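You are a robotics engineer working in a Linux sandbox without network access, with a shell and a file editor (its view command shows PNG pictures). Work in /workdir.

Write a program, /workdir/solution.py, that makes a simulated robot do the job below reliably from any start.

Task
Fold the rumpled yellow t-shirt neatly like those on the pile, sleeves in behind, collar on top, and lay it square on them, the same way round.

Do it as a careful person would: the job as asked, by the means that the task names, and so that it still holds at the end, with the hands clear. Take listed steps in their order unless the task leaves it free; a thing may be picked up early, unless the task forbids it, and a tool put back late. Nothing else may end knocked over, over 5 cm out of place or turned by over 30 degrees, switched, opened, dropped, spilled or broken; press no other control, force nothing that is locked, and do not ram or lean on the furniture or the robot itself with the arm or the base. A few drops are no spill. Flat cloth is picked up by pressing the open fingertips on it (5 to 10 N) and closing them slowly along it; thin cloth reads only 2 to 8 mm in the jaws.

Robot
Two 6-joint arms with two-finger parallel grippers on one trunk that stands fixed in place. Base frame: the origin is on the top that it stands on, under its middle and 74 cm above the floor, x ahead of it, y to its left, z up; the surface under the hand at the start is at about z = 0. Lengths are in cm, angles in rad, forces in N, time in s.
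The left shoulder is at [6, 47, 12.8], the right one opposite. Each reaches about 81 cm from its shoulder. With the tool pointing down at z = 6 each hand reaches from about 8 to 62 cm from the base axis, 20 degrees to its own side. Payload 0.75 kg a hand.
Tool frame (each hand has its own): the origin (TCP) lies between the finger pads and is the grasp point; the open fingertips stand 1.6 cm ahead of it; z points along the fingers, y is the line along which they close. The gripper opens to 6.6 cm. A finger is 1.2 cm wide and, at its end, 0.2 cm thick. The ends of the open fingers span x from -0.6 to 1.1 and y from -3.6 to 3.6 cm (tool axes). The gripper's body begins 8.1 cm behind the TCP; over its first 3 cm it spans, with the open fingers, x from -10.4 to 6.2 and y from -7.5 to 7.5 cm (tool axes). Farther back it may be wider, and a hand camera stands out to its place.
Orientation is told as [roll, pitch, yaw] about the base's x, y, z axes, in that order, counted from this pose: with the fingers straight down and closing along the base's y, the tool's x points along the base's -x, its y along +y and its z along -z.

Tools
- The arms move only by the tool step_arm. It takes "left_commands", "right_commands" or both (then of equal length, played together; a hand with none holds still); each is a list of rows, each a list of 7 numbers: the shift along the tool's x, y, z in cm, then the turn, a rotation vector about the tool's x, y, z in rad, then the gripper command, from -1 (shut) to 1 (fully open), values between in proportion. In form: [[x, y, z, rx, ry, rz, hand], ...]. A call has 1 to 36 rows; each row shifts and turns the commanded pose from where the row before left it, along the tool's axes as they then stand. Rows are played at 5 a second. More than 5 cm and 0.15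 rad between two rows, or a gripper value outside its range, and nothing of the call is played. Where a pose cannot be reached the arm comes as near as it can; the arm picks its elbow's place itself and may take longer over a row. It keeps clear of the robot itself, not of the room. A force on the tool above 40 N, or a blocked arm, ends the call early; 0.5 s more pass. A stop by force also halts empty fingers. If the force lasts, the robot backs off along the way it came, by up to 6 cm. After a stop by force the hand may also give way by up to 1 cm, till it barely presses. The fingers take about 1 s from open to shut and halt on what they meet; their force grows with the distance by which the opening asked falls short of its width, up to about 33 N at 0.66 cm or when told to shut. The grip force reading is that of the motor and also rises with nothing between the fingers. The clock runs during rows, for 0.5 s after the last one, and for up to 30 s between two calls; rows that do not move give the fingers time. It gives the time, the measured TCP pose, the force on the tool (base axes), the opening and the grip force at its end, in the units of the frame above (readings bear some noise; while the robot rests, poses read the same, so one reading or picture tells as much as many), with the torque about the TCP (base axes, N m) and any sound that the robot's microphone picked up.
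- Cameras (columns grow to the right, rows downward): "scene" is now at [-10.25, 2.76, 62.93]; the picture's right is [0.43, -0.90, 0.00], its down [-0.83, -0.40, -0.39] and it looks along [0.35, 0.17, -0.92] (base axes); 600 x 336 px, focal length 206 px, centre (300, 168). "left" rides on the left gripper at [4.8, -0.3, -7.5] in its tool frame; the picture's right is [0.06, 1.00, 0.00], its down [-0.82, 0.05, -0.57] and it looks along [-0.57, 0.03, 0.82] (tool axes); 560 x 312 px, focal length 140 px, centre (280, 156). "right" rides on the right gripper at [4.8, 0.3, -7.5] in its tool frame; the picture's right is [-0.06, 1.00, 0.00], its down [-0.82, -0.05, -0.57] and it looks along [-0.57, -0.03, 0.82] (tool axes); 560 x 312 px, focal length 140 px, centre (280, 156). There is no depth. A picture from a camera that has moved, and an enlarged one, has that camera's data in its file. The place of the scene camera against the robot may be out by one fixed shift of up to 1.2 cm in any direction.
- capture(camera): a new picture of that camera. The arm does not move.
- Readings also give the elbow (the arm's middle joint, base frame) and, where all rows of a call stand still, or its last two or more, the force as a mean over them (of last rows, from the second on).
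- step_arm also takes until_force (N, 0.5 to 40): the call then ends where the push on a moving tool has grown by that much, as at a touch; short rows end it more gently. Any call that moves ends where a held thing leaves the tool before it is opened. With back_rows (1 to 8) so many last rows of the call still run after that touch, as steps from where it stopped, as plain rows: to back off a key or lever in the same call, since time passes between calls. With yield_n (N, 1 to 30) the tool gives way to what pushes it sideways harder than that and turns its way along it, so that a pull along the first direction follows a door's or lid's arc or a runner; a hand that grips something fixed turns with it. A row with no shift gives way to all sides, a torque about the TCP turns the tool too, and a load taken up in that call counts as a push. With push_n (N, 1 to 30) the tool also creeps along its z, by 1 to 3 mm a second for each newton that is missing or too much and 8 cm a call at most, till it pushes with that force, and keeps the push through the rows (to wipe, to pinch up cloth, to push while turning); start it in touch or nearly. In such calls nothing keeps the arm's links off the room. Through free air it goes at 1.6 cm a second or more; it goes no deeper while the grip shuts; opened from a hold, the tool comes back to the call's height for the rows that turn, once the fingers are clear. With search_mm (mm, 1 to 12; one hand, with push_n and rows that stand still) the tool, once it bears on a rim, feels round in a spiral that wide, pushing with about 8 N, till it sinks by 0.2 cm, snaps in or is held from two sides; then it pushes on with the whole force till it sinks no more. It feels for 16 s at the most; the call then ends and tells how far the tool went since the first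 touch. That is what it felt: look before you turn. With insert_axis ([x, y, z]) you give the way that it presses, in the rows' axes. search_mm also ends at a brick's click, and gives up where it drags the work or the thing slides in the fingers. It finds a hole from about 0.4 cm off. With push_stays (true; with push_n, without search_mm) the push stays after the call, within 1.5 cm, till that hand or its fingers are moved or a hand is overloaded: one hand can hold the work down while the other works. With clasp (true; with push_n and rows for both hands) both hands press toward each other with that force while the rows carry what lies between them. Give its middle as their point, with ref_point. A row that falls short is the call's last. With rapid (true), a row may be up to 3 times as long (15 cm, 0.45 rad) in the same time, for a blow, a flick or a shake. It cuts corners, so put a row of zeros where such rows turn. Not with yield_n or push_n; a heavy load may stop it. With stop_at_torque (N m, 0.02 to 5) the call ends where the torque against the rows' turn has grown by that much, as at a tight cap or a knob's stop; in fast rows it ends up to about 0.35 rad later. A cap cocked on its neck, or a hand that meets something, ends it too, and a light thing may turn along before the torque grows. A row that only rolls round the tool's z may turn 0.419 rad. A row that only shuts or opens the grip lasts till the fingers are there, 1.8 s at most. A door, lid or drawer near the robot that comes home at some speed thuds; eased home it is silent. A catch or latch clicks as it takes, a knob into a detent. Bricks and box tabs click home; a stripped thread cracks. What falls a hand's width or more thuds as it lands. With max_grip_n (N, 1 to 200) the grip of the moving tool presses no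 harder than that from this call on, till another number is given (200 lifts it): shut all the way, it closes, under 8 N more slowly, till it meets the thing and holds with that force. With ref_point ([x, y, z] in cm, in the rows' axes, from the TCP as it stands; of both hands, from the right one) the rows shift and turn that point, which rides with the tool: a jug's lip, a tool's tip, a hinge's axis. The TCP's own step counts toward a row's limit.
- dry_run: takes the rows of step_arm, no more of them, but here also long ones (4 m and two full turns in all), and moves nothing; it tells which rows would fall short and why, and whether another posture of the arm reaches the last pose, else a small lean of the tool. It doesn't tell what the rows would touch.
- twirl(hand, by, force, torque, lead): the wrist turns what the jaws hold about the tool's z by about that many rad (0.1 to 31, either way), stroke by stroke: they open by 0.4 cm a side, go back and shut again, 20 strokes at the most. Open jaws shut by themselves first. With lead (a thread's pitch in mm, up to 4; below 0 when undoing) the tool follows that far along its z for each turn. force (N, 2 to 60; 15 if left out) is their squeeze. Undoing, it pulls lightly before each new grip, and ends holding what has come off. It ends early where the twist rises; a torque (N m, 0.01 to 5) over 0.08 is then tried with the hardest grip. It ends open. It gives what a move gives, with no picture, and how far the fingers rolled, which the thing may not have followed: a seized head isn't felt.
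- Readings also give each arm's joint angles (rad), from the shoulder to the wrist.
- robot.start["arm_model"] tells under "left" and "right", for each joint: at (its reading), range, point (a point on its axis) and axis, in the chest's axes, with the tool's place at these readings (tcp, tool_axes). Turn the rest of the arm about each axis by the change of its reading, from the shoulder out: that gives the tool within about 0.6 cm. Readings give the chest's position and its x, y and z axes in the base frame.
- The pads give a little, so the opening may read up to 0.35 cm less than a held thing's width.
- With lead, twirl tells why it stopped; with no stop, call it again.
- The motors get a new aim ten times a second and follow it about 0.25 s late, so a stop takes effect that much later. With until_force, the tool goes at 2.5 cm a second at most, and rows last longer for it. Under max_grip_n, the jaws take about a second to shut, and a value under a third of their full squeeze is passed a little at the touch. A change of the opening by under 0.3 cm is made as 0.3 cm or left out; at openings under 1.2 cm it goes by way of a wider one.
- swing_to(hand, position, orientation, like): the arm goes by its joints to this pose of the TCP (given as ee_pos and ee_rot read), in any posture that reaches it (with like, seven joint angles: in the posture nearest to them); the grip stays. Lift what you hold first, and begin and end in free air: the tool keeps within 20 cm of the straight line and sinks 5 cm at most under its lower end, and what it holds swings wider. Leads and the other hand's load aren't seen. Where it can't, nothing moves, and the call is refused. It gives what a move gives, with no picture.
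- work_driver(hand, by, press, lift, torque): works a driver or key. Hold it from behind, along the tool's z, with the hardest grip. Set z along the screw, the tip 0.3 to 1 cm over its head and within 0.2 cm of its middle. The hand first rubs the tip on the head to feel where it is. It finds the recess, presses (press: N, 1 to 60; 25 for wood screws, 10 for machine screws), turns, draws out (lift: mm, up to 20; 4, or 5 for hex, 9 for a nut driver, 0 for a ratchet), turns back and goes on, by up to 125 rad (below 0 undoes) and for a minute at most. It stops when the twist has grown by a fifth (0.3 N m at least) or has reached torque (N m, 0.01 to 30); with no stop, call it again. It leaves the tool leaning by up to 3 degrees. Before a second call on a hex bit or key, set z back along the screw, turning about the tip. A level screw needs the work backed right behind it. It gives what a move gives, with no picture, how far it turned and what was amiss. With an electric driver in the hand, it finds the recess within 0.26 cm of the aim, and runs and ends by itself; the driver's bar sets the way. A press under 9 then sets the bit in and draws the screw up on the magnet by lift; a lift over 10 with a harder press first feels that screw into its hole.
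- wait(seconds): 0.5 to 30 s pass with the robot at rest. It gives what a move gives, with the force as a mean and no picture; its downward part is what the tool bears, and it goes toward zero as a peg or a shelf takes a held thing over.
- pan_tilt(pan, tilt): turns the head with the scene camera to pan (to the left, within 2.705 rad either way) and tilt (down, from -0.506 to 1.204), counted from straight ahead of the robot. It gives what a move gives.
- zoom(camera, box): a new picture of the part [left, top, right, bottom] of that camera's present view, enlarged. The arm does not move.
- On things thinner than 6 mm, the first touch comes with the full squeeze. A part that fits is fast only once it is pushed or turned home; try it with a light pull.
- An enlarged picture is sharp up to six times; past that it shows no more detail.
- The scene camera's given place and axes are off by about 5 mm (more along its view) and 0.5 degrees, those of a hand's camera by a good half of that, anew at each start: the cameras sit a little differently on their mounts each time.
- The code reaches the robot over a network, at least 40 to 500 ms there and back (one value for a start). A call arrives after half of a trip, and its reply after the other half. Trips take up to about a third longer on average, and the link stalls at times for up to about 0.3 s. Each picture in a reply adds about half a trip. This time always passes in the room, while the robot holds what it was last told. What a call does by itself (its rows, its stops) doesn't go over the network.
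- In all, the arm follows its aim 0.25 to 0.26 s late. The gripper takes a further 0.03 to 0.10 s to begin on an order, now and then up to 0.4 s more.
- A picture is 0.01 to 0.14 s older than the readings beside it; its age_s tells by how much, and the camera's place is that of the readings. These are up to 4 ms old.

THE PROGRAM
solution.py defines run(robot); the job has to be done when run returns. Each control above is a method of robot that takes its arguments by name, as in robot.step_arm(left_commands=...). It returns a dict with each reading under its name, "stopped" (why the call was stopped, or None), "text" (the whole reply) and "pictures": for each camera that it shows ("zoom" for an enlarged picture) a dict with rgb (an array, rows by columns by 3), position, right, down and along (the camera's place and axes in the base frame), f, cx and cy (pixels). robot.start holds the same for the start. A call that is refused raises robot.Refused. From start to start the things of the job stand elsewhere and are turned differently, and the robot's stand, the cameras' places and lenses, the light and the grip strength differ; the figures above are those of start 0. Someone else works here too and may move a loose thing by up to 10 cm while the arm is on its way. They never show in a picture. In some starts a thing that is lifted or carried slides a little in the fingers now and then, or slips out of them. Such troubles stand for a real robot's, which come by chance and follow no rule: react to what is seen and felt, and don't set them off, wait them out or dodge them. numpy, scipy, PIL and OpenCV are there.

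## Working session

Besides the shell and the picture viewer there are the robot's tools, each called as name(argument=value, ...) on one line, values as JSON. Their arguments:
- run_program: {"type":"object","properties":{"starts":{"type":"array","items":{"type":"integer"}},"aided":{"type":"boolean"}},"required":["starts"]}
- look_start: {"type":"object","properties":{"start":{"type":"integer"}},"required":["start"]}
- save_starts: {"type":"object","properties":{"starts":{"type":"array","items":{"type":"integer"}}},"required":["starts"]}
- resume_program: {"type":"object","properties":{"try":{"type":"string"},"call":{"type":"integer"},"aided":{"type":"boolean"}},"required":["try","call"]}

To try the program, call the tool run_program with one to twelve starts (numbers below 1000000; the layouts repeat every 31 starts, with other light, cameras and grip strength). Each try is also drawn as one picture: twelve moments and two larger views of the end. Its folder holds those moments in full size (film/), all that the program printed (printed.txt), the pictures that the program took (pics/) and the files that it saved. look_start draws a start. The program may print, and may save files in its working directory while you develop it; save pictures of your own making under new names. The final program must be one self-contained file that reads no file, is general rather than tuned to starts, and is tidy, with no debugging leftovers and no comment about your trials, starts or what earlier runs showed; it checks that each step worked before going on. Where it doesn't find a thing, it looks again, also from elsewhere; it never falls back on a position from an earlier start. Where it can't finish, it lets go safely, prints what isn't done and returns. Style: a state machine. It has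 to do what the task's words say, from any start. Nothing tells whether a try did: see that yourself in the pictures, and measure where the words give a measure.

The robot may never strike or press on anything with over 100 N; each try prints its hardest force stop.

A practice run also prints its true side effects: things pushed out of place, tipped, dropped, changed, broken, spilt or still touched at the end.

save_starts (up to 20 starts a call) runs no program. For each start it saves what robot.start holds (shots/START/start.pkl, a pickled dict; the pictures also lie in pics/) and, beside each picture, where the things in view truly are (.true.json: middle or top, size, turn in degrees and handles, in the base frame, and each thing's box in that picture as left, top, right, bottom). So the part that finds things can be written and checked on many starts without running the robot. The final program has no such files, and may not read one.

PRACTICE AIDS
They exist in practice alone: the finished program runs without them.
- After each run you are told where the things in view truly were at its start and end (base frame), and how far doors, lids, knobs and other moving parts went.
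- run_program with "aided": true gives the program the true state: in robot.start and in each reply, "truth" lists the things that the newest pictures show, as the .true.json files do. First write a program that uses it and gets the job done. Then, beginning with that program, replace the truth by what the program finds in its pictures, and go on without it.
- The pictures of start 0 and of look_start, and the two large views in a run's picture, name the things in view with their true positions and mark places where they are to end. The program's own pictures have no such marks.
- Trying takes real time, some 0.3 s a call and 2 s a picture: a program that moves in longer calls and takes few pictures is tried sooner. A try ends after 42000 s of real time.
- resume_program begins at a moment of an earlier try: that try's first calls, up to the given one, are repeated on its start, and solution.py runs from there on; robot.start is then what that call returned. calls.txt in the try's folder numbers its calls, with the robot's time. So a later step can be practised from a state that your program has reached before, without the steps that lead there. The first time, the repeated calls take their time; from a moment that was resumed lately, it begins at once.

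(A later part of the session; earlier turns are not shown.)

View /workdir/view/a.png

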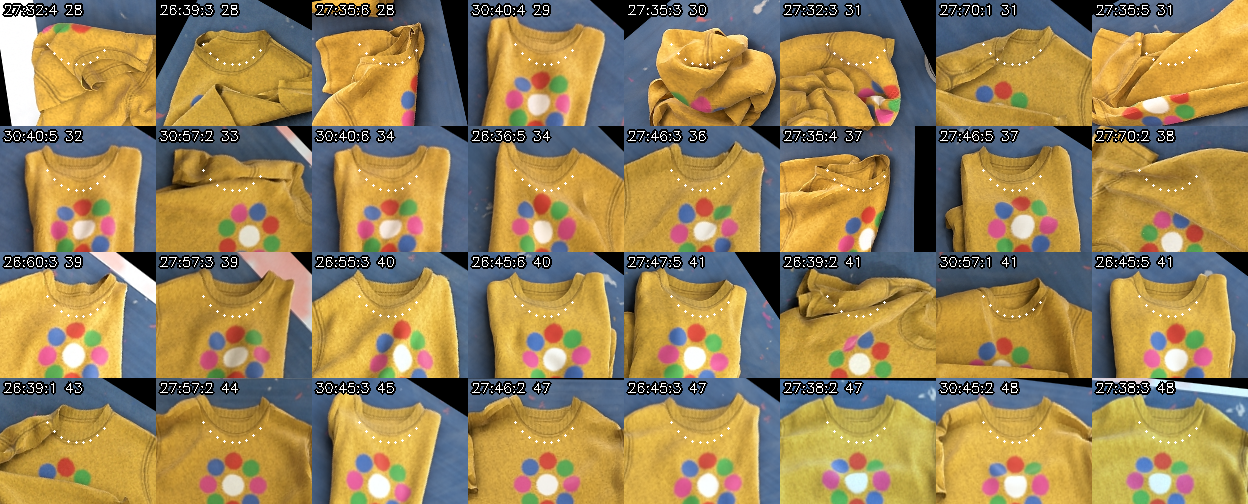

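```bash
cd /workdir; wc -l src/*.py dev/*.py; cat src/i_job.py
```

```text
   176 src/a_geometry.py
   154 src/b_motion.py
   126 src/c_vision.py
   144 src/d_pattern.py
   299 src/e_room.py
   210 src/f_plan.py
   202 src/g_hands.py
   228 src/h_survey.py
   514 src/i_job.py
    12 dev/brief.py
     7 dev/build.py
  2297 dev/devsol.py
    17 dev/draw.py
     6 dev/ed.py
   202 dev/exp7.py
   188 dev/exp8.py
   188 dev/exp9.py
    37 dev/fake.py
    17 dev/fk.py
   179 dev/layer.py
    47 dev/layouts.py
   122 dev/lib.py
    17 dev/looks.py
    22 dev/mkset.py
    17 dev/mont.py
    17 dev/past.py
     5 dev/piles.py
    61 dev/puppet.py
     9 dev/rect.py
    11 dev/sheet.py
  2053 dev/sol.py
    32 dev/spy.py
    18 dev/t_cal.py
    30 dev/t_collar.py
    20 dev/t_edge.py
     8 dev/t_fit.py
    22 dev/t_floor.py
    10 dev/t_show.py
    14 dev/t_tab.py
    26 dev/tipcal.py
     4 dev/variants.py
  7768 total


# ---------------------------------------------------------------- the job

class State(enum.Enum):
    CALIBRATE = "calibrate"
    ASSESS = "assess"
    SHAKE_OUT = "shake_out"
    LAY_BY_SHOULDERS = "lay_by_shoulders"
    LAY_BY_HEM = "lay_by_hem"
    FOLD_SIDES = "fold_sides"
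    FOLD_IN_HALF = "fold_in_half"
    SHIFT_PACKET = "shift_packet"
    LAY_ON_PILE = "lay_on_pile"
    CHECK_PILE = "check_pile"
    TAKE_OFF_PILE = "take_off_pile"
    RECOVER = "recover"
    DONE = "done"
    GIVE_UP = "give_up"


class Job:
    """The state machine: each state is a method that returns the next one."""

    TIME_LIMIT, LAST_RESTART, MOST_SETBACKS, MOST_REFOLDS, WORST_PLAN = 900.0, 560.0, 12, 3, 80.0
    HEAD_POSES = ((Eyes.PAN, Eyes.TILT), (0.6, 1.15), (-0.6, 1.15), (0.0, 0.85))
    THICKNESS = {State.FOLD_SIDES: 0.8, State.FOLD_IN_HALF: 1.4}
    SHAKING = (State.SHAKE_OUT, State.TAKE_OFF_PILE)
    FOLDING = (State.FOLD_IN_HALF, State.SHIFT_PACKET, State.LAY_ON_PILE)
    FOLD_OPENING, STRETCH = 4.4, 1.1
    RELEASE, SWEEP = 1.5, 3.0
    HALF_OPENING, HALF_INSET, HALF_SURPLUS = 5.0, 2.0, 0.9
    SPREAD, DROOP, LANDINGS = 0.8, 0.65, ((0.0, 1.0, 0.0), (4.0, 0.8, 0.0), (10.0, 0.8, 1.0), (20.0, 0.65, 1.3))
    TOP_HEIGHT, TOP_PRINT = Pile.HEIGHT + 2.6, np.array([0.0, -3.0])

    def __init__(self, robot):
        self.robot = robot
        self.arms = Arms(robot)
        self.hands = Hands(self.arms)
        self.eyes = Eyes(robot)
        self.survey = self.sight = None
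        self.collar = self.hem = self.trunk = self.laid_in = None
        self.folded, self.sides_to_fold = (), ()
        self.last_move = None
        self.shakes = self.lays = self.refolds = self.scoops = self.setbacks = 0

    def run(self, state=State.CALIBRATE):
        while state not in (State.DONE, State.GIVE_UP):
            try:
                state = getattr(self, state.value)()
            except (Setback, self.robot.Refused) as setback:
                print(f"{state.value}: {setback}")
                state = self._after(setback, state)
        getattr(self, state.value)()

    def _after(self, setback, state):
        """A shirt that lies out of the hands' reach is laid elsewhere; after other setbacks they are freed first."""
        self.setbacks += 1
        if self.setbacks > self.MOST_SETBACKS:
            return State.GIVE_UP
        if not isinstance(setback, OutOfReach) or state in self.SHAKING or any(map(self.arms.holds_cloth, SIDES)):
            return State.RECOVER
        self.sides_to_fold = (1, -1)
        return State.FOLD_SIDES if state is State.FOLD_IN_HALF else State.SHAKE_OUT

    # ---- looking

    def calibrate(self):
        """Finds how the scene camera sits by looking at the shut fingertips."""
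        eyes, sightings = self.eyes, []
        eyes.turn_head()
        self.hands.go(Hands.REST, dict.fromkeys(SIDES, 0.0))
        backdrop = eyes.capture()
        for x, y, tilt in ((18, 28, 0.6), (45, 25, 0.1)):
            self.hands.go({side: outward(side, (x, y * SIGN[side], 11), tilt) for side in SIDES})
            for side in SIDES:
                tip, axes = self.arms.pose(side)
                picture = eyes.enlarge(tip, 7)
                pixel = fingertip_pixel(View(picture), backdrop, tip, axes)
                if pixel is not None:
                    sightings.append((picture, tip, pixel))
        if len(sightings) > 1:
            eyes.correction = camera_correction(sightings)[0]
        eyes.calibrated = True
        return State.ASSESS

    def look(self, height):
        """Finds the pile, the table and the shirt, turning the head elsewhere for what does not show."""
        eyes = self.eyes
        self.hands.park()
        self.sight = None
        for index, head in enumerate(self.HEAD_POSES):
            if index:
                eyes.turn_head(*head)
            eyes.capture()
            eyes.find_pile()
            if eyes.pile is not None:
                if self.survey is None or eyes.pile.shift_from(self.survey.pile) > 2:
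                    eyes.table = Table(eyes.overview)
                    self.survey = Survey(eyes)
                self.sight = eyes.find_shirt(height)
            if self.sight is not None:
                break
        if index:
            eyes.turn_head()
            eyes.capture()
        if eyes.pile is None:
            raise Setback("the pile is nowhere to be seen")

    def assess(self):
        """Looks at how the shirt lies and chooses the next move."""
        self.look(self.THICKNESS.get(self.last_move, CLOTH_HEIGHT))
        if self.sight is None:
            raise Setback("the shirt is nowhere to be seen")
        state = None
        if self.folded:
            state = self._judge_packet() if self.last_move is State.FOLD_IN_HALF else None
            state = state or self._judge_folds()
        if state is None:
            self.folded = ()
            state = self._judge_spread()
        return State.GIVE_UP if self.arms.reading["time"] > self.TIME_LIMIT and state not in self.FOLDING else state

    def _late(self):
        """Whether there is no time left to begin afresh."""
        return self.arms.reading["time"] > self.LAST_RESTART

    def _judge_spread(self):
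        sight, silhouette, former = self.sight, self.sight.silhouette, self.collar
        hems = likely_hems(silhouette)
        self.collar = sight.collar_above_print(10) or sight.neck_opposite(hems)
        if self.collar is not None:
            self.trunk = trunk = sight.trunk(self.collar)
            self.sides_to_fold = [way for way, side in trunk.sides.items() if side.seen]
            faults = [(LENGTH - trunk.length) / 2.4, (2 * HALF_WIDTH - trunk.width(-31)) / 4.2,
                      abs(trunk.frame.local(sight.print_middle)[0]) / 2.0, sight.wrinkles(trunk) / 25]
            faults += [edge.roughness / 0.8 for edge in (trunk.hem, *trunk.sides.values())]
            if trunk.hem.seen and self.sides_to_fold and max(faults) < 1 + 0.4 * max(self.lays - 2, 0):
                return State.FOLD_SIDES
        elif silhouette.area > 750:
            self.collar = self._find_collar(former)
        if self.collar is not None and silhouette.distance(self.collar.world(lattice((-12.5, 12.5), [-4]))).max() > 2.5:
            self.collar = None
        if self.last_move in (State.LAY_BY_SHOULDERS, State.LAY_BY_HEM):
            expected = self.laid_in.world((0, -LENGTH))
            hems = [(doubt - 5 * (np.linalg.norm(frame.origin - expected) < 9), frame, width) for doubt, frame, width in hems]
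        self.hem = min(hems, key=lambda hem: hem[0], default=None)
        hem_shows = self.hem is not None and self.hem[0] < 3.5
        if self.lays >= 5 or not (hem_shows or self.collar is not None):
            return State.SHAKE_OUT
        by_hem = self.collar is None or (self.last_move is State.LAY_BY_SHOULDERS and self.lays >= 2 and hem_shows)
        return State.LAY_BY_HEM if by_hem else State.LAY_BY_SHOULDERS

    def _find_collar(self, former):
        """The collar of a shirt whose print does not show; a poorer likeness will do where the last move should have left it."""
        expected = [] if former is None else [former.origin]
        if self.last_move is State.SHAKE_OUT:
            expected += [self.laid_in.world(DIAGONAL.local((0, 0)) * (way, 1)) for way in (1, -1)]
        for error, collar in self.sight.collars():
            if error < (0.42 if any(np.linalg.norm(collar.origin - spot) < 8 for spot in expected) else 0.26):
                return collar
        return None

    def _judge_folds(self):
        """The next move for a shirt that has been folded, or None if it has to be spread out again."""
        neck = self.sight.neck(self.laid_in.angle)
        if neck is None:
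            return None
        self.trunk = trunk = self.sight.trunk(neck, self.folded)
        open_sides = [way for way in (1, -1) if way not in self.folded]
        if trunk.length < 39 or trunk.hem.roughness > 1.5 or self.refolds >= self.MOST_REFOLDS:
            return None
        rolled = any(trunk.sides[way].roughness > 0.9 or abs(trunk.sides[way].slope) > 0.16 for way in open_sides)
        if rolled and self.refolds:
            return None
        if rolled or self.sight.wrinkles(trunk) > 45 + 15 * self.refolds:
            self.refolds, self.sides_to_fold = self.refolds + 1, self.folded
            return State.FOLD_SIDES
        faults = {way: max(abs(trunk.reach(way, -5) - CREASE) / 2.1, abs(trunk.reach(way, -40) - HEM_CREASE) / 3.0,
                           trunk.sides[way].bulge / 1.3) for way in self.folded}
        worst = max(faults.values())
        if not open_sides:
            worst = max(worst, abs(trunk.width(-5) - 2 * Pile.HALF_SIZE[0]) / 2.4, (trunk.width(-40) - 2 * CREASE) / 1.5,
                        abs(trunk.reach(1, -5) - trunk.reach(-1, -5)) / 3.8)
        if worst < self.LENIENCE + 0.2 * self.refolds:
            return State.FOLD_SECOND_SIDE if open_sides else State.LAY_ON_PILE if DIRECT else State.FOLD_IN_HALF
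        self.refolds += 1
        self.sides_to_fold = open_sides or [min(faults, key=faults.get)]
        return State.FOLD_SIDES

    def _judge_packet(self):
        """The next move if the shirt lies folded in half and fit for the pile, else None."""
        neck = self.sight.neck(self.laid_in.angle)
        if neck is None:
            return None
        self.trunk = trunk = self.sight.trunk(neck, self.folded)
        faults = [abs(trunk.top + trunk.length - 2 * Pile.HALF_SIZE[1]) / 2.6, abs(trunk.hem.slope) / 0.15]
        faults += [abs(trunk.width(v) - 2 * Pile.HALF_SIZE[0]) / 2.4 for v in (-4, -18)]
        faults += [side.bulge / 1.4 for side in trunk.sides.values()]
        if max(faults) > (2 if self._late() else 1) or self.scoops >= 4:
            return None
        stay, = self.survey.packet(trunk.frame, self._inside_creases(GRIP_FROM_FOLD - trunk.length, 0), np.zeros((1, 2)))
        cramped = min(map(cost_of, self._shifts().values())) < stay
        return State.SHIFT_PACKET if cramped and self.scoops < 3 else State.LAY_ON_PILE

    # ---- spreading the shirt out

    def _cheapest(self, options, kind=Plan):
        """The plan, and what goes with it, of the least awkward option: a cost, the arguments of a plan and more."""
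        total, best = math.inf, None
        for cost, arguments, *more in sorted(options, key=cost_of):
            if cost < total:
                plan = kind(self.eyes.pile, *arguments)
                if cost + plan.cost < total and plan.cost < self.WORST_PLAN:
                    total, best = cost + plan.cost, (plan, *more)
        if best is None:
            raise OutOfReach("the hands cannot work there")
        return best

    def shake_out(self):
        """Spreads the shirt out anew, beginning with a corner that stands out."""
        silhouette = self.sight.silhouette
        radii = np.linalg.norm(silhouette.outline - silhouette.centre, axis=1)
        tips = sorted(tips_of(silhouette), key=lambda tip: -np.roll(radii, 20 - tip[0])[:41].mean())
        if not tips:
            raise Setback("no corner of the shirt shows")
        index, inwards, _ = tips[max(self.shakes - 1, 0) % min(3, len(tips))]
        return self._shake_from([Pinch(silhouette.outline[index] + 2.3 * inwards, heading(inwards) + QUARTER, 0.4, 0.7)])

    def take_off_pile(self):
        """Spreads a shirt that lies badly on the pile out anew, beginning with a shoulder if its print tells where."""
        frame, middle = self.eyes.pile.frame, self.sight.print_middle
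        spots = [(0, 0)] if middle is None else [np.clip(frame.local(middle) + (way * 6, 10), -8, 8) for way in (1, -1)]
        return self._shake_from([Pinch(frame.world(spot), frame.angle, Pile.HEIGHT + 1.0, 0.2) for spot in spots])

    def _shake_from(self, corners):
        """Hangs the shirt from one of these corners, takes its lowest corner too and lays it out between the two."""
        self.shakes, self.lays, self.refolds, self.collar, self.folded = self.shakes + 1, 0, 0, None, ()
        first, trail = self._draw_trail(corners)
        self.eyes.capture()
        sight = self.eyes.find_shirt()
        if sight is None:
            raise Setback("the trailing shirt does not show")
        cloth = sight.silhouette.grid.points()[sight.silhouette.mask]
        tip = cloth[trail.local(cloth)[:, 1].argmin()]
        inwards = unit(cloth[np.linalg.norm(cloth - tip, axis=1) < 4].mean(0) - tip)
        pinch = Pinch(tip + 2.0 * inwards, heading(inwards) + QUARTER, strictness=1)
        span = min(np.linalg.norm(self.arms.place(first) - pinch.point) + 4, 51)
        second, options = OTHER[first], []
        for way in (1, -1):
            spots = across((way * span / 2, 0), first)
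            cost, frame = self.survey.diagonal(first, way)
            legs = hang_and_lay({first: self.arms.aim[first][0], second: pinch.point},
                                {side: frame.world(spot) for side, spot in spots.items()}, frame.v, DIAGONAL_SLOPE)
            options.append((cost, ({first: self.arms.aim[first], second: pinch}, legs, 0.3), frame))
        plan, self.laid_in = self._cheapest(options)
        self.hands.pinch({second: plan.starts[second]}, 3.2)
        self.hands.carry(plan.legs[0], 4.0, rest=3)
        self.hands.carry(plan.legs[1], 3.5)
        self.hands.let_go(SIDES)
        return State.ASSESS

    def _draw_trail(self, corners):
        """Lifts the shirt by one of these corners and draws it over the table; tells the hand and where."""
        options = []
        for side, pinch in itertools.product(SIDES, corners):
            cost, frame = self.survey.trail(side)
            lay = lay_points(frame.origin, frame.v, TRAIL_SLOPE)
            lift = np.array([pinch.point + 14 * UP, at_height((3 * pinch.point + lay[0]) / 4, 38 + pinch.point[2]), lay[0]])
            plan = {side: pinch}, [{side: lift}, {side: lay[1:]}], 0.1
            options.append((cost + 4 * (SIGN[side] * self.eyes.pile.frame.origin[1] > 0), plan, side, frame))
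        plan, side, frame = self._cheapest(options)
        self.hands.pinch(plan.starts, 4.0)
        self.last_move = State.SHAKE_OUT
        self.hands.carry(plan.legs[0], 4.5, rest=3)
        self.hands.carry(plan.legs[1], 4.0)
        return side, frame

    def lay_by_shoulders(self):
        """Hangs the shirt from its shoulders and lays it down face up; a shaken-out one may cover its own print."""
        face_up = self.last_move is State.SHAKE_OUT or self.sight.area_of(self.sight.print, self.collar, (0, -14), (8, 9)) > 2
        pinches = []
        for way in (1, -1):
            seam, inwards = np.array([way * 12.5, -2.8]), unit([-way * 0.45, -1])
            edge = self.collar.local(self.sight.silhouette.nearest_edge(self.collar.world(seam)))
            edge = seam if self.sight.silhouette.distance(self.collar.world(seam)) < -2 else edge
            pinches.append(Pinch(self.collar.world(edge + 1.8 * inwards),
                                 self.collar.angle - QUARTER + heading(inwards), strictness=2))
        return self._lay_sheet(State.LAY_BY_SHOULDERS, pinches, face_up)

    def lay_by_hem(self):
        """Hangs the shirt from the corners of its hem and lays it down face up."""
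        _, frame, width = self.hem
        face_up = self.sight.area_of(self.sight.print, frame, (0, LENGTH - PRINT_DEPTH), (9, 9)) > 10
        pinches = [Pinch(frame.world((way * (width / 2 - 2.3), 1.7)), frame.angle, strictness=3) for way in (1, -1)]
        return self._lay_sheet(State.LAY_BY_HEM, pinches, face_up)

    def _lay_sheet(self, move, pinches, face_up):
        """Lifts the shirt by two pinches, the first on its right as it lies, and draws it out over the table."""
        spot, way = (SHOULDER_SPOT, 1) if move is State.LAY_BY_SHOULDERS else (CORNER_SPOT, -1)
        options = []
        for hand in SIDES:
            starts = dict(zip((hand, OTHER[hand]), pinches if face_up else pinches[::-1]))
            points = {side: pinch.point for side, pinch in starts.items()}
            cost, frame = self.survey.sheet(spot, hand)
            cost += pair_cost({side: point[:2] for side, point in points.items()})
            ends = {side: frame.world(end) for side, end in across(spot, hand).items()}
            options.append((cost, (starts, hang_and_lay(points, ends, way * frame.v, SHEET_SLOPE), 0.7), frame))
        plan, frame = self._cheapest(options)
        self.hands.pinch(plan.starts, *((3.2,) if move is State.LAY_BY_SHOULDERS else (4.0, SIDES)))
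        self.last_move, self.laid_in, self.lays = move, frame, self.lays + 1
        self.hands.carry(plan.legs[0], 4.0, rest=3)
        self.hands.carry(plan.legs[1], 3.5)
        if face_up:
            self.hands.set_down(dict.fromkeys(SIDES, 0.3))
            self.hands.spread_and_let_go(SIDES, 3.5)
        else:
            self.hands.let_go(SIDES, 3.2)
        return State.ASSESS

    # ---- folding

    def _crease_ends(self, way, top, hem, inset=3.0):
        """Where to pinch a crease that lies so far out at the shoulder and at the hem, in the trunk's frame."""
        shoulder = np.clip(self.trunk.top_at(way * top) - 2.0, TOP_PINCH - 1.5, TOP_PINCH + 0.8)
        return np.array([way * top, shoulder]), np.array([way * hem, self.trunk.hem.at(way * hem) + inset])

    def fold_sides(self):
        """Hangs the shirt from the crease of one side and lays it down to and fro, so that both sides come to lie under it."""
        trunk, options = self.trunk, []
        for (way, top_hand), (cost, frame) in self.survey.strips.items():
            if way not in self.sides_to_fold:
                continue
            hands, offsets = (top_hand, OTHER[top_hand]), np.array(FAN_PINCHES)
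            if way in self.folded:
                offsets = np.minimum(offsets, trunk.reach(way, np.array([-5, -40])) - 1.2)
            else:
                offsets[1] -= np.clip(HALF_WIDTH - trunk.reach(way, -40), 0, 2)
            spots = self._crease_ends(way, *offsets)
            top, hem = map(fan_way, offsets, FAN_CREASES)
            span = max(np.linalg.norm(spots[0] - spots[1]), 35.5) + self.STRETCH
            levels = np.sqrt(span ** 2 - ((top - hem) ** 2).sum(-1)) * [[0], [-1]] + TOP_PINCH + self.STRETCH / 2
            lay = {side: at_height(frame.world(np.stack([way * profile[:, 0], level], -1)), profile[:, 1])
                   for side, profile, level in zip(hands, (top, hem), levels)}
            pinches = {side: Pinch(trunk.frame.world(spot), trunk.frame.angle + QUARTER, strictness=8) for side, spot in zip(hands, spots)}
            points = {side: pinch.point for side, pinch in pinches.items()}
            legs = [hang_points(points, {side: lay[side][0] for side in SIDES})]
            legs += [{side: lay[side][part] for side in SIDES} for part in (slice(1, len(FAN_SLOPE)), slice(len(FAN_SLOPE), None))]
            options.append((cost + pair_cost({side: point[:2] for side, point in points.items()}), (pinches, legs, 3.0), way, frame, hands[1]))
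        plan, way, frame, hem_hand = self._cheapest(options)
        self.hands.pinch(plan.starts, self.FOLD_OPENING, [hem_hand])
        self.last_move, self.folded, self.laid_in = State.FOLD_SIDES, (way, -way), frame
        self.hands.carry(plan.legs[0], 3.5, rest=3)
        self.hands.lay(plan.legs[1], 3.0)
        self.hands.lay(plan.legs[2], 2.5)
        self.hands.let_go(SIDES, self.RELEASE, self.SWEEP * way * frame.u)
        return State.ASSESS

    def _inside_creases(self, level, inset):
        """Spots so far inside the two creases at this level, shared out between the hands as the pile needs it."""
        return {side: self.trunk.edge_at(way, level) - (way * inset, 0) for side, way in self.survey.edge_of.items()}

    def _abreast(self, frame, half_span, profile):
        """The ways on which the hands, to either side of a frame's middle line, follow a profile to its origin."""
        return {side: lay_points(frame.world((way * half_span, 0)), frame.v, profile) for side, way in self.survey.edge_of.items()}

    def fold_in_half(self):
        """Lifts the strip's middle and draws it over the hem, so that the hem's half rolls under the collar's."""
        frame, spots = self.trunk.frame, self._inside_creases(-self.trunk.length / 2 - self.HALF_SURPLUS, self.HALF_INSET)
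        ends = {side: frame.world(spot + (0.3 * np.sign(spot[0]), -HALF_FOLD_TRAVEL)) for side, spot in spots.items()}
        legs = [{side: lay_points(ends[side], -frame.v, profile) for side in SIDES} for profile in (HALF_FOLD_RISE, HALF_FOLD_SLOPE)]
        pinches = {side: Pinch(frame.world(spot), frame.angle, 0.5, 12) for side, spot in spots.items()}
        plan, = self._cheapest([(0, (pinches, legs, 4.0))])
        self.hands.pinch(plan.starts, self.HALF_OPENING, SIDES)
        self.last_move, self.laid_in, self.scoops = State.FOLD_IN_HALF, frame, 0
        self.hands.carry(plan.legs[0], 2.5)
        self.hands.lay(plan.legs[1], 2.8, exact=2)
        self.hands.let_go(SIDES, self.RELEASE + 0.7, -self.SWEEP * frame.v)
        return State.ASSESS

    def _shifts(self):
        """For each hand, the best shift by which it could draw the folded shirt towards its own side: (cost, shift)."""
        trunk, best = self.trunk, {}
        creases, middles = (self._inside_creases(level, 0) for level in (GRIP_FROM_FOLD - trunk.length, -trunk.length / 2))
        for side, way in self.survey.edge_of.items():
            shifts = np.array([(way * pull, slant * pull) for pull in range(3, 15) for slant in np.linspace(-0.8, 0.8, 9)])
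            costs = 1.5 + 0.1 * np.linalg.norm(shifts, axis=1) + self.survey.packet(trunk.frame, creases, shifts)
            costs += np.max([self.survey.shifted(trunk.frame, share * shifts).room_to_scoop(middles[side]) for share in (0, 0.5, 1)], 0)
            best[side] = costs.min(), shifts[costs.argmin()]
        return best

    def _edge_grips(self, level):
        """Where the hands are to pin the folded shirt as they scoop up its creases at this level."""
        frame = self.trunk.frame
        return {side: Pinch(frame.world(spot), heading(-self.survey.edge_of[side] * frame.u), 0.8)
                for side, spot in self._inside_creases(level, self.hands.SCOOP_DEPTH).items()}

    def shift_packet(self):
        """Draws the folded shirt by one crease to where both hands have room beside it."""
        frame, grips, options = self.trunk.frame, self._edge_grips(-self.trunk.length / 2), []
        for side, (cost, shift) in self._shifts().items():
            start = grips[side].point
            end = start + at_height(frame.world(shift) - frame.origin, 0.0)
            drag = np.array([start + 1.5 * UP, end + 1.5 * UP, end + 0.5 * UP])
            options.append((cost, ({side: grips[side]}, [{side: drag}], self.survey.edge_of), side))
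        plan, side = self._cheapest(options, EdgePlan)
        self.scoops += 1
        if self.hands.scoop(side, *plan.starts[side], 8):
            start, axes = plan.starts[side]
            self.hands.carry({side: [(self.arms.aim[side][0] + point - start, axes) for point, _ in plan.legs[0][side]]}, 2.0)
        self.hands.slide_out([side])
        return State.ASSESS

    def _landings(self, starts, half_span, level):
        """Ways from these points onto the pile: (cost, legs, droop). A short run, or an aim off its middle, spares reach."""
        pile = self.eyes.pile.frame
        far = max(SIDES, key=lambda side: np.linalg.norm(SHOULDER[side][:2] - pile.origin))
        for cost, run, miss in self.LANDINGS:
            aim = pile.moved((0, level) + miss * unit(pile.local(SHOULDER[far])))
            lay = self._abreast(aim, half_span, PACKET_SLOPE * (run, 1) + (0, Pile.HEIGHT))
            legs = [lift_points(starts, {side: way[0] for side, way in lay.items()}, 4), {side: way[1:] for side, way in lay.items()}]
            yield cost, legs, self.DROOP * run ** 2

    def lay_on_pile(self):
        """Lifts the folded shirt by its creases near the fold and lays it on the pile, collar first."""
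        trunk, edge_of = self.trunk, self.survey.edge_of
        grip_level = GRIP_FROM_FOLD - trunk.length
        level = (trunk.length - trunk.top) / 2 + grip_level
        grips, spots = self._edge_grips(grip_level), self._inside_creases(grip_level, self.hands.SCOOP_DEPTH)
        half_span = abs(spots["left"][0] - spots["right"][0]) / 2 + self.SPREAD
        heights = np.linspace(4, PACKET_SLOPE[0, 1] + Pile.HEIGHT - 2, 3)
        rise = self._abreast(trunk.frame.moved(sum(spots.values()) / 2), half_span, np.stack([-0.012 * heights ** 2, heights], -1))
        landings = self._landings({side: way[-1] for side, way in rise.items()}, half_span, level)
        plan, = self._cheapest([(cost, (grips, [rise, *legs], edge_of, droop)) for cost, legs, droop in landings], EdgePlan)
        for count, side in enumerate(SIDES, 1):
            if not self.hands.scoop(side, *plan.starts[side], 8):
                self.scoops += 1
                self.hands.slide_out(SIDES[:count])
                return State.ASSESS
        self.last_move, self.folded = State.LAY_ON_PILE, ()
        self.hands.carry(plan.legs[0], 3.0, rest=2)
        planned_for = self.eyes.pile
        self.eyes.capture()
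        self.eyes.find_pile(0.35)
        if self.eyes.pile.shift_from(planned_for) > 2.0:
            landings = self._landings({side: self.arms.aim[side][0] for side in SIDES}, half_span, level)
            plan, = self._cheapest([(cost, (self.arms.aim, legs, edge_of, droop, plan.seats)) for cost, legs, droop in landings], EdgePlan)
        else:
            self.eyes.pile = planned_for
        self.hands.carry(plan.legs[-2], 2.6, rest=3)
        self.hands.lay(plan.legs[-1], 2.6, exact=len(PACKET_SLOPE) - 1)
        self.hands.settle({side: poses[-1][0] for side, poses in plan.legs[-1].items()})
        self.hands.slide_out(SIDES)
        return State.CHECK_PILE

    def check_pile(self):
        """Looks whether the shirt lies smooth and square on the pile; if not, it is begun afresh while there is time."""
        self.hands.park()
        self.eyes.capture()
        beside = self.eyes.find_shirt()
        if beside is not None and beside.silhouette.area > 200:
            return State.ASSESS
        self.sight = self.eyes.look_at_pile(self.TOP_HEIGHT)
        if self.sight is None:
            raise Setback("the pile does not show")
        if self.sight.print_middle is not None and max(self._faults_on_pile()) < 1:
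            return State.DONE
        return State.GIVE_UP if self._late() else State.TAKE_OFF_PILE

    def _faults_on_pile(self):
        """How far the top shirt is warped, shifted, turned and beyond the pile's edges; 1 is as much as will do."""
        pile, silhouette = self.eyes.pile, self.sight.silhouette
        mark, warp = self.sight.fit_print(pile.frame.angle)
        room = self.eyes.shadow(pile.corners(0.25, self.TOP_HEIGHT - 0.5), silhouette.grid, self.TOP_HEIGHT)
        return [warp / 0.36, *np.abs(pile.frame.local(mark.origin) - self.TOP_PRINT) / (2.0, 2.2),
                abs(mark.angle - pile.frame.angle) / 0.25, room.distance(silhouette.outline).max() / 2.3]

    # ---- ending

    def _free_hands(self):
        """Sets down what hangs from the hands, opens them and takes them to their rest."""
        arms = self.arms
        arms.resync()
        holding = [side for side in SIDES if arms.holds_cloth(side) and arms.place(side)[2] > 17]
        spot = self.survey.floor.middle if self.survey is not None else None
        keeper = min(holding, key=lambda side: reach_cost(side, spot), default=None)
        for side in sorted(SIDES, key=lambda side: side == keeper):
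            if side == keeper:
                with contextlib.suppress(Setback):
                    self.hands.go({side: outward(side, at_height(spot, max(arms.place(side)[2], 30)), 0.5)})
                    arms.move({side: [(at_height(spot, 9), None)]})
                arms.resync()
            self.hands.withdraw(side)

    def recover(self):
        self._free_hands()
        if not self.eyes.calibrated:
            return State.CALIBRATE
        return State.CHECK_PILE if self.last_move is State.LAY_ON_PILE else State.ASSESS

    def done(self):
        print("The shirt lies folded on the pile.")

    def give_up(self):
        try:
            if any(self.arms.holds_cloth(side) for side in SIDES):
                self._free_hands()
        except (Setback, self.robot.Refused) as setback:
            print(f"The hands could not be cleared: {setback}")
        print("Not done: the shirt does not lie neatly folded on the pile.")


def run(robot):
    Job(robot).run()
```

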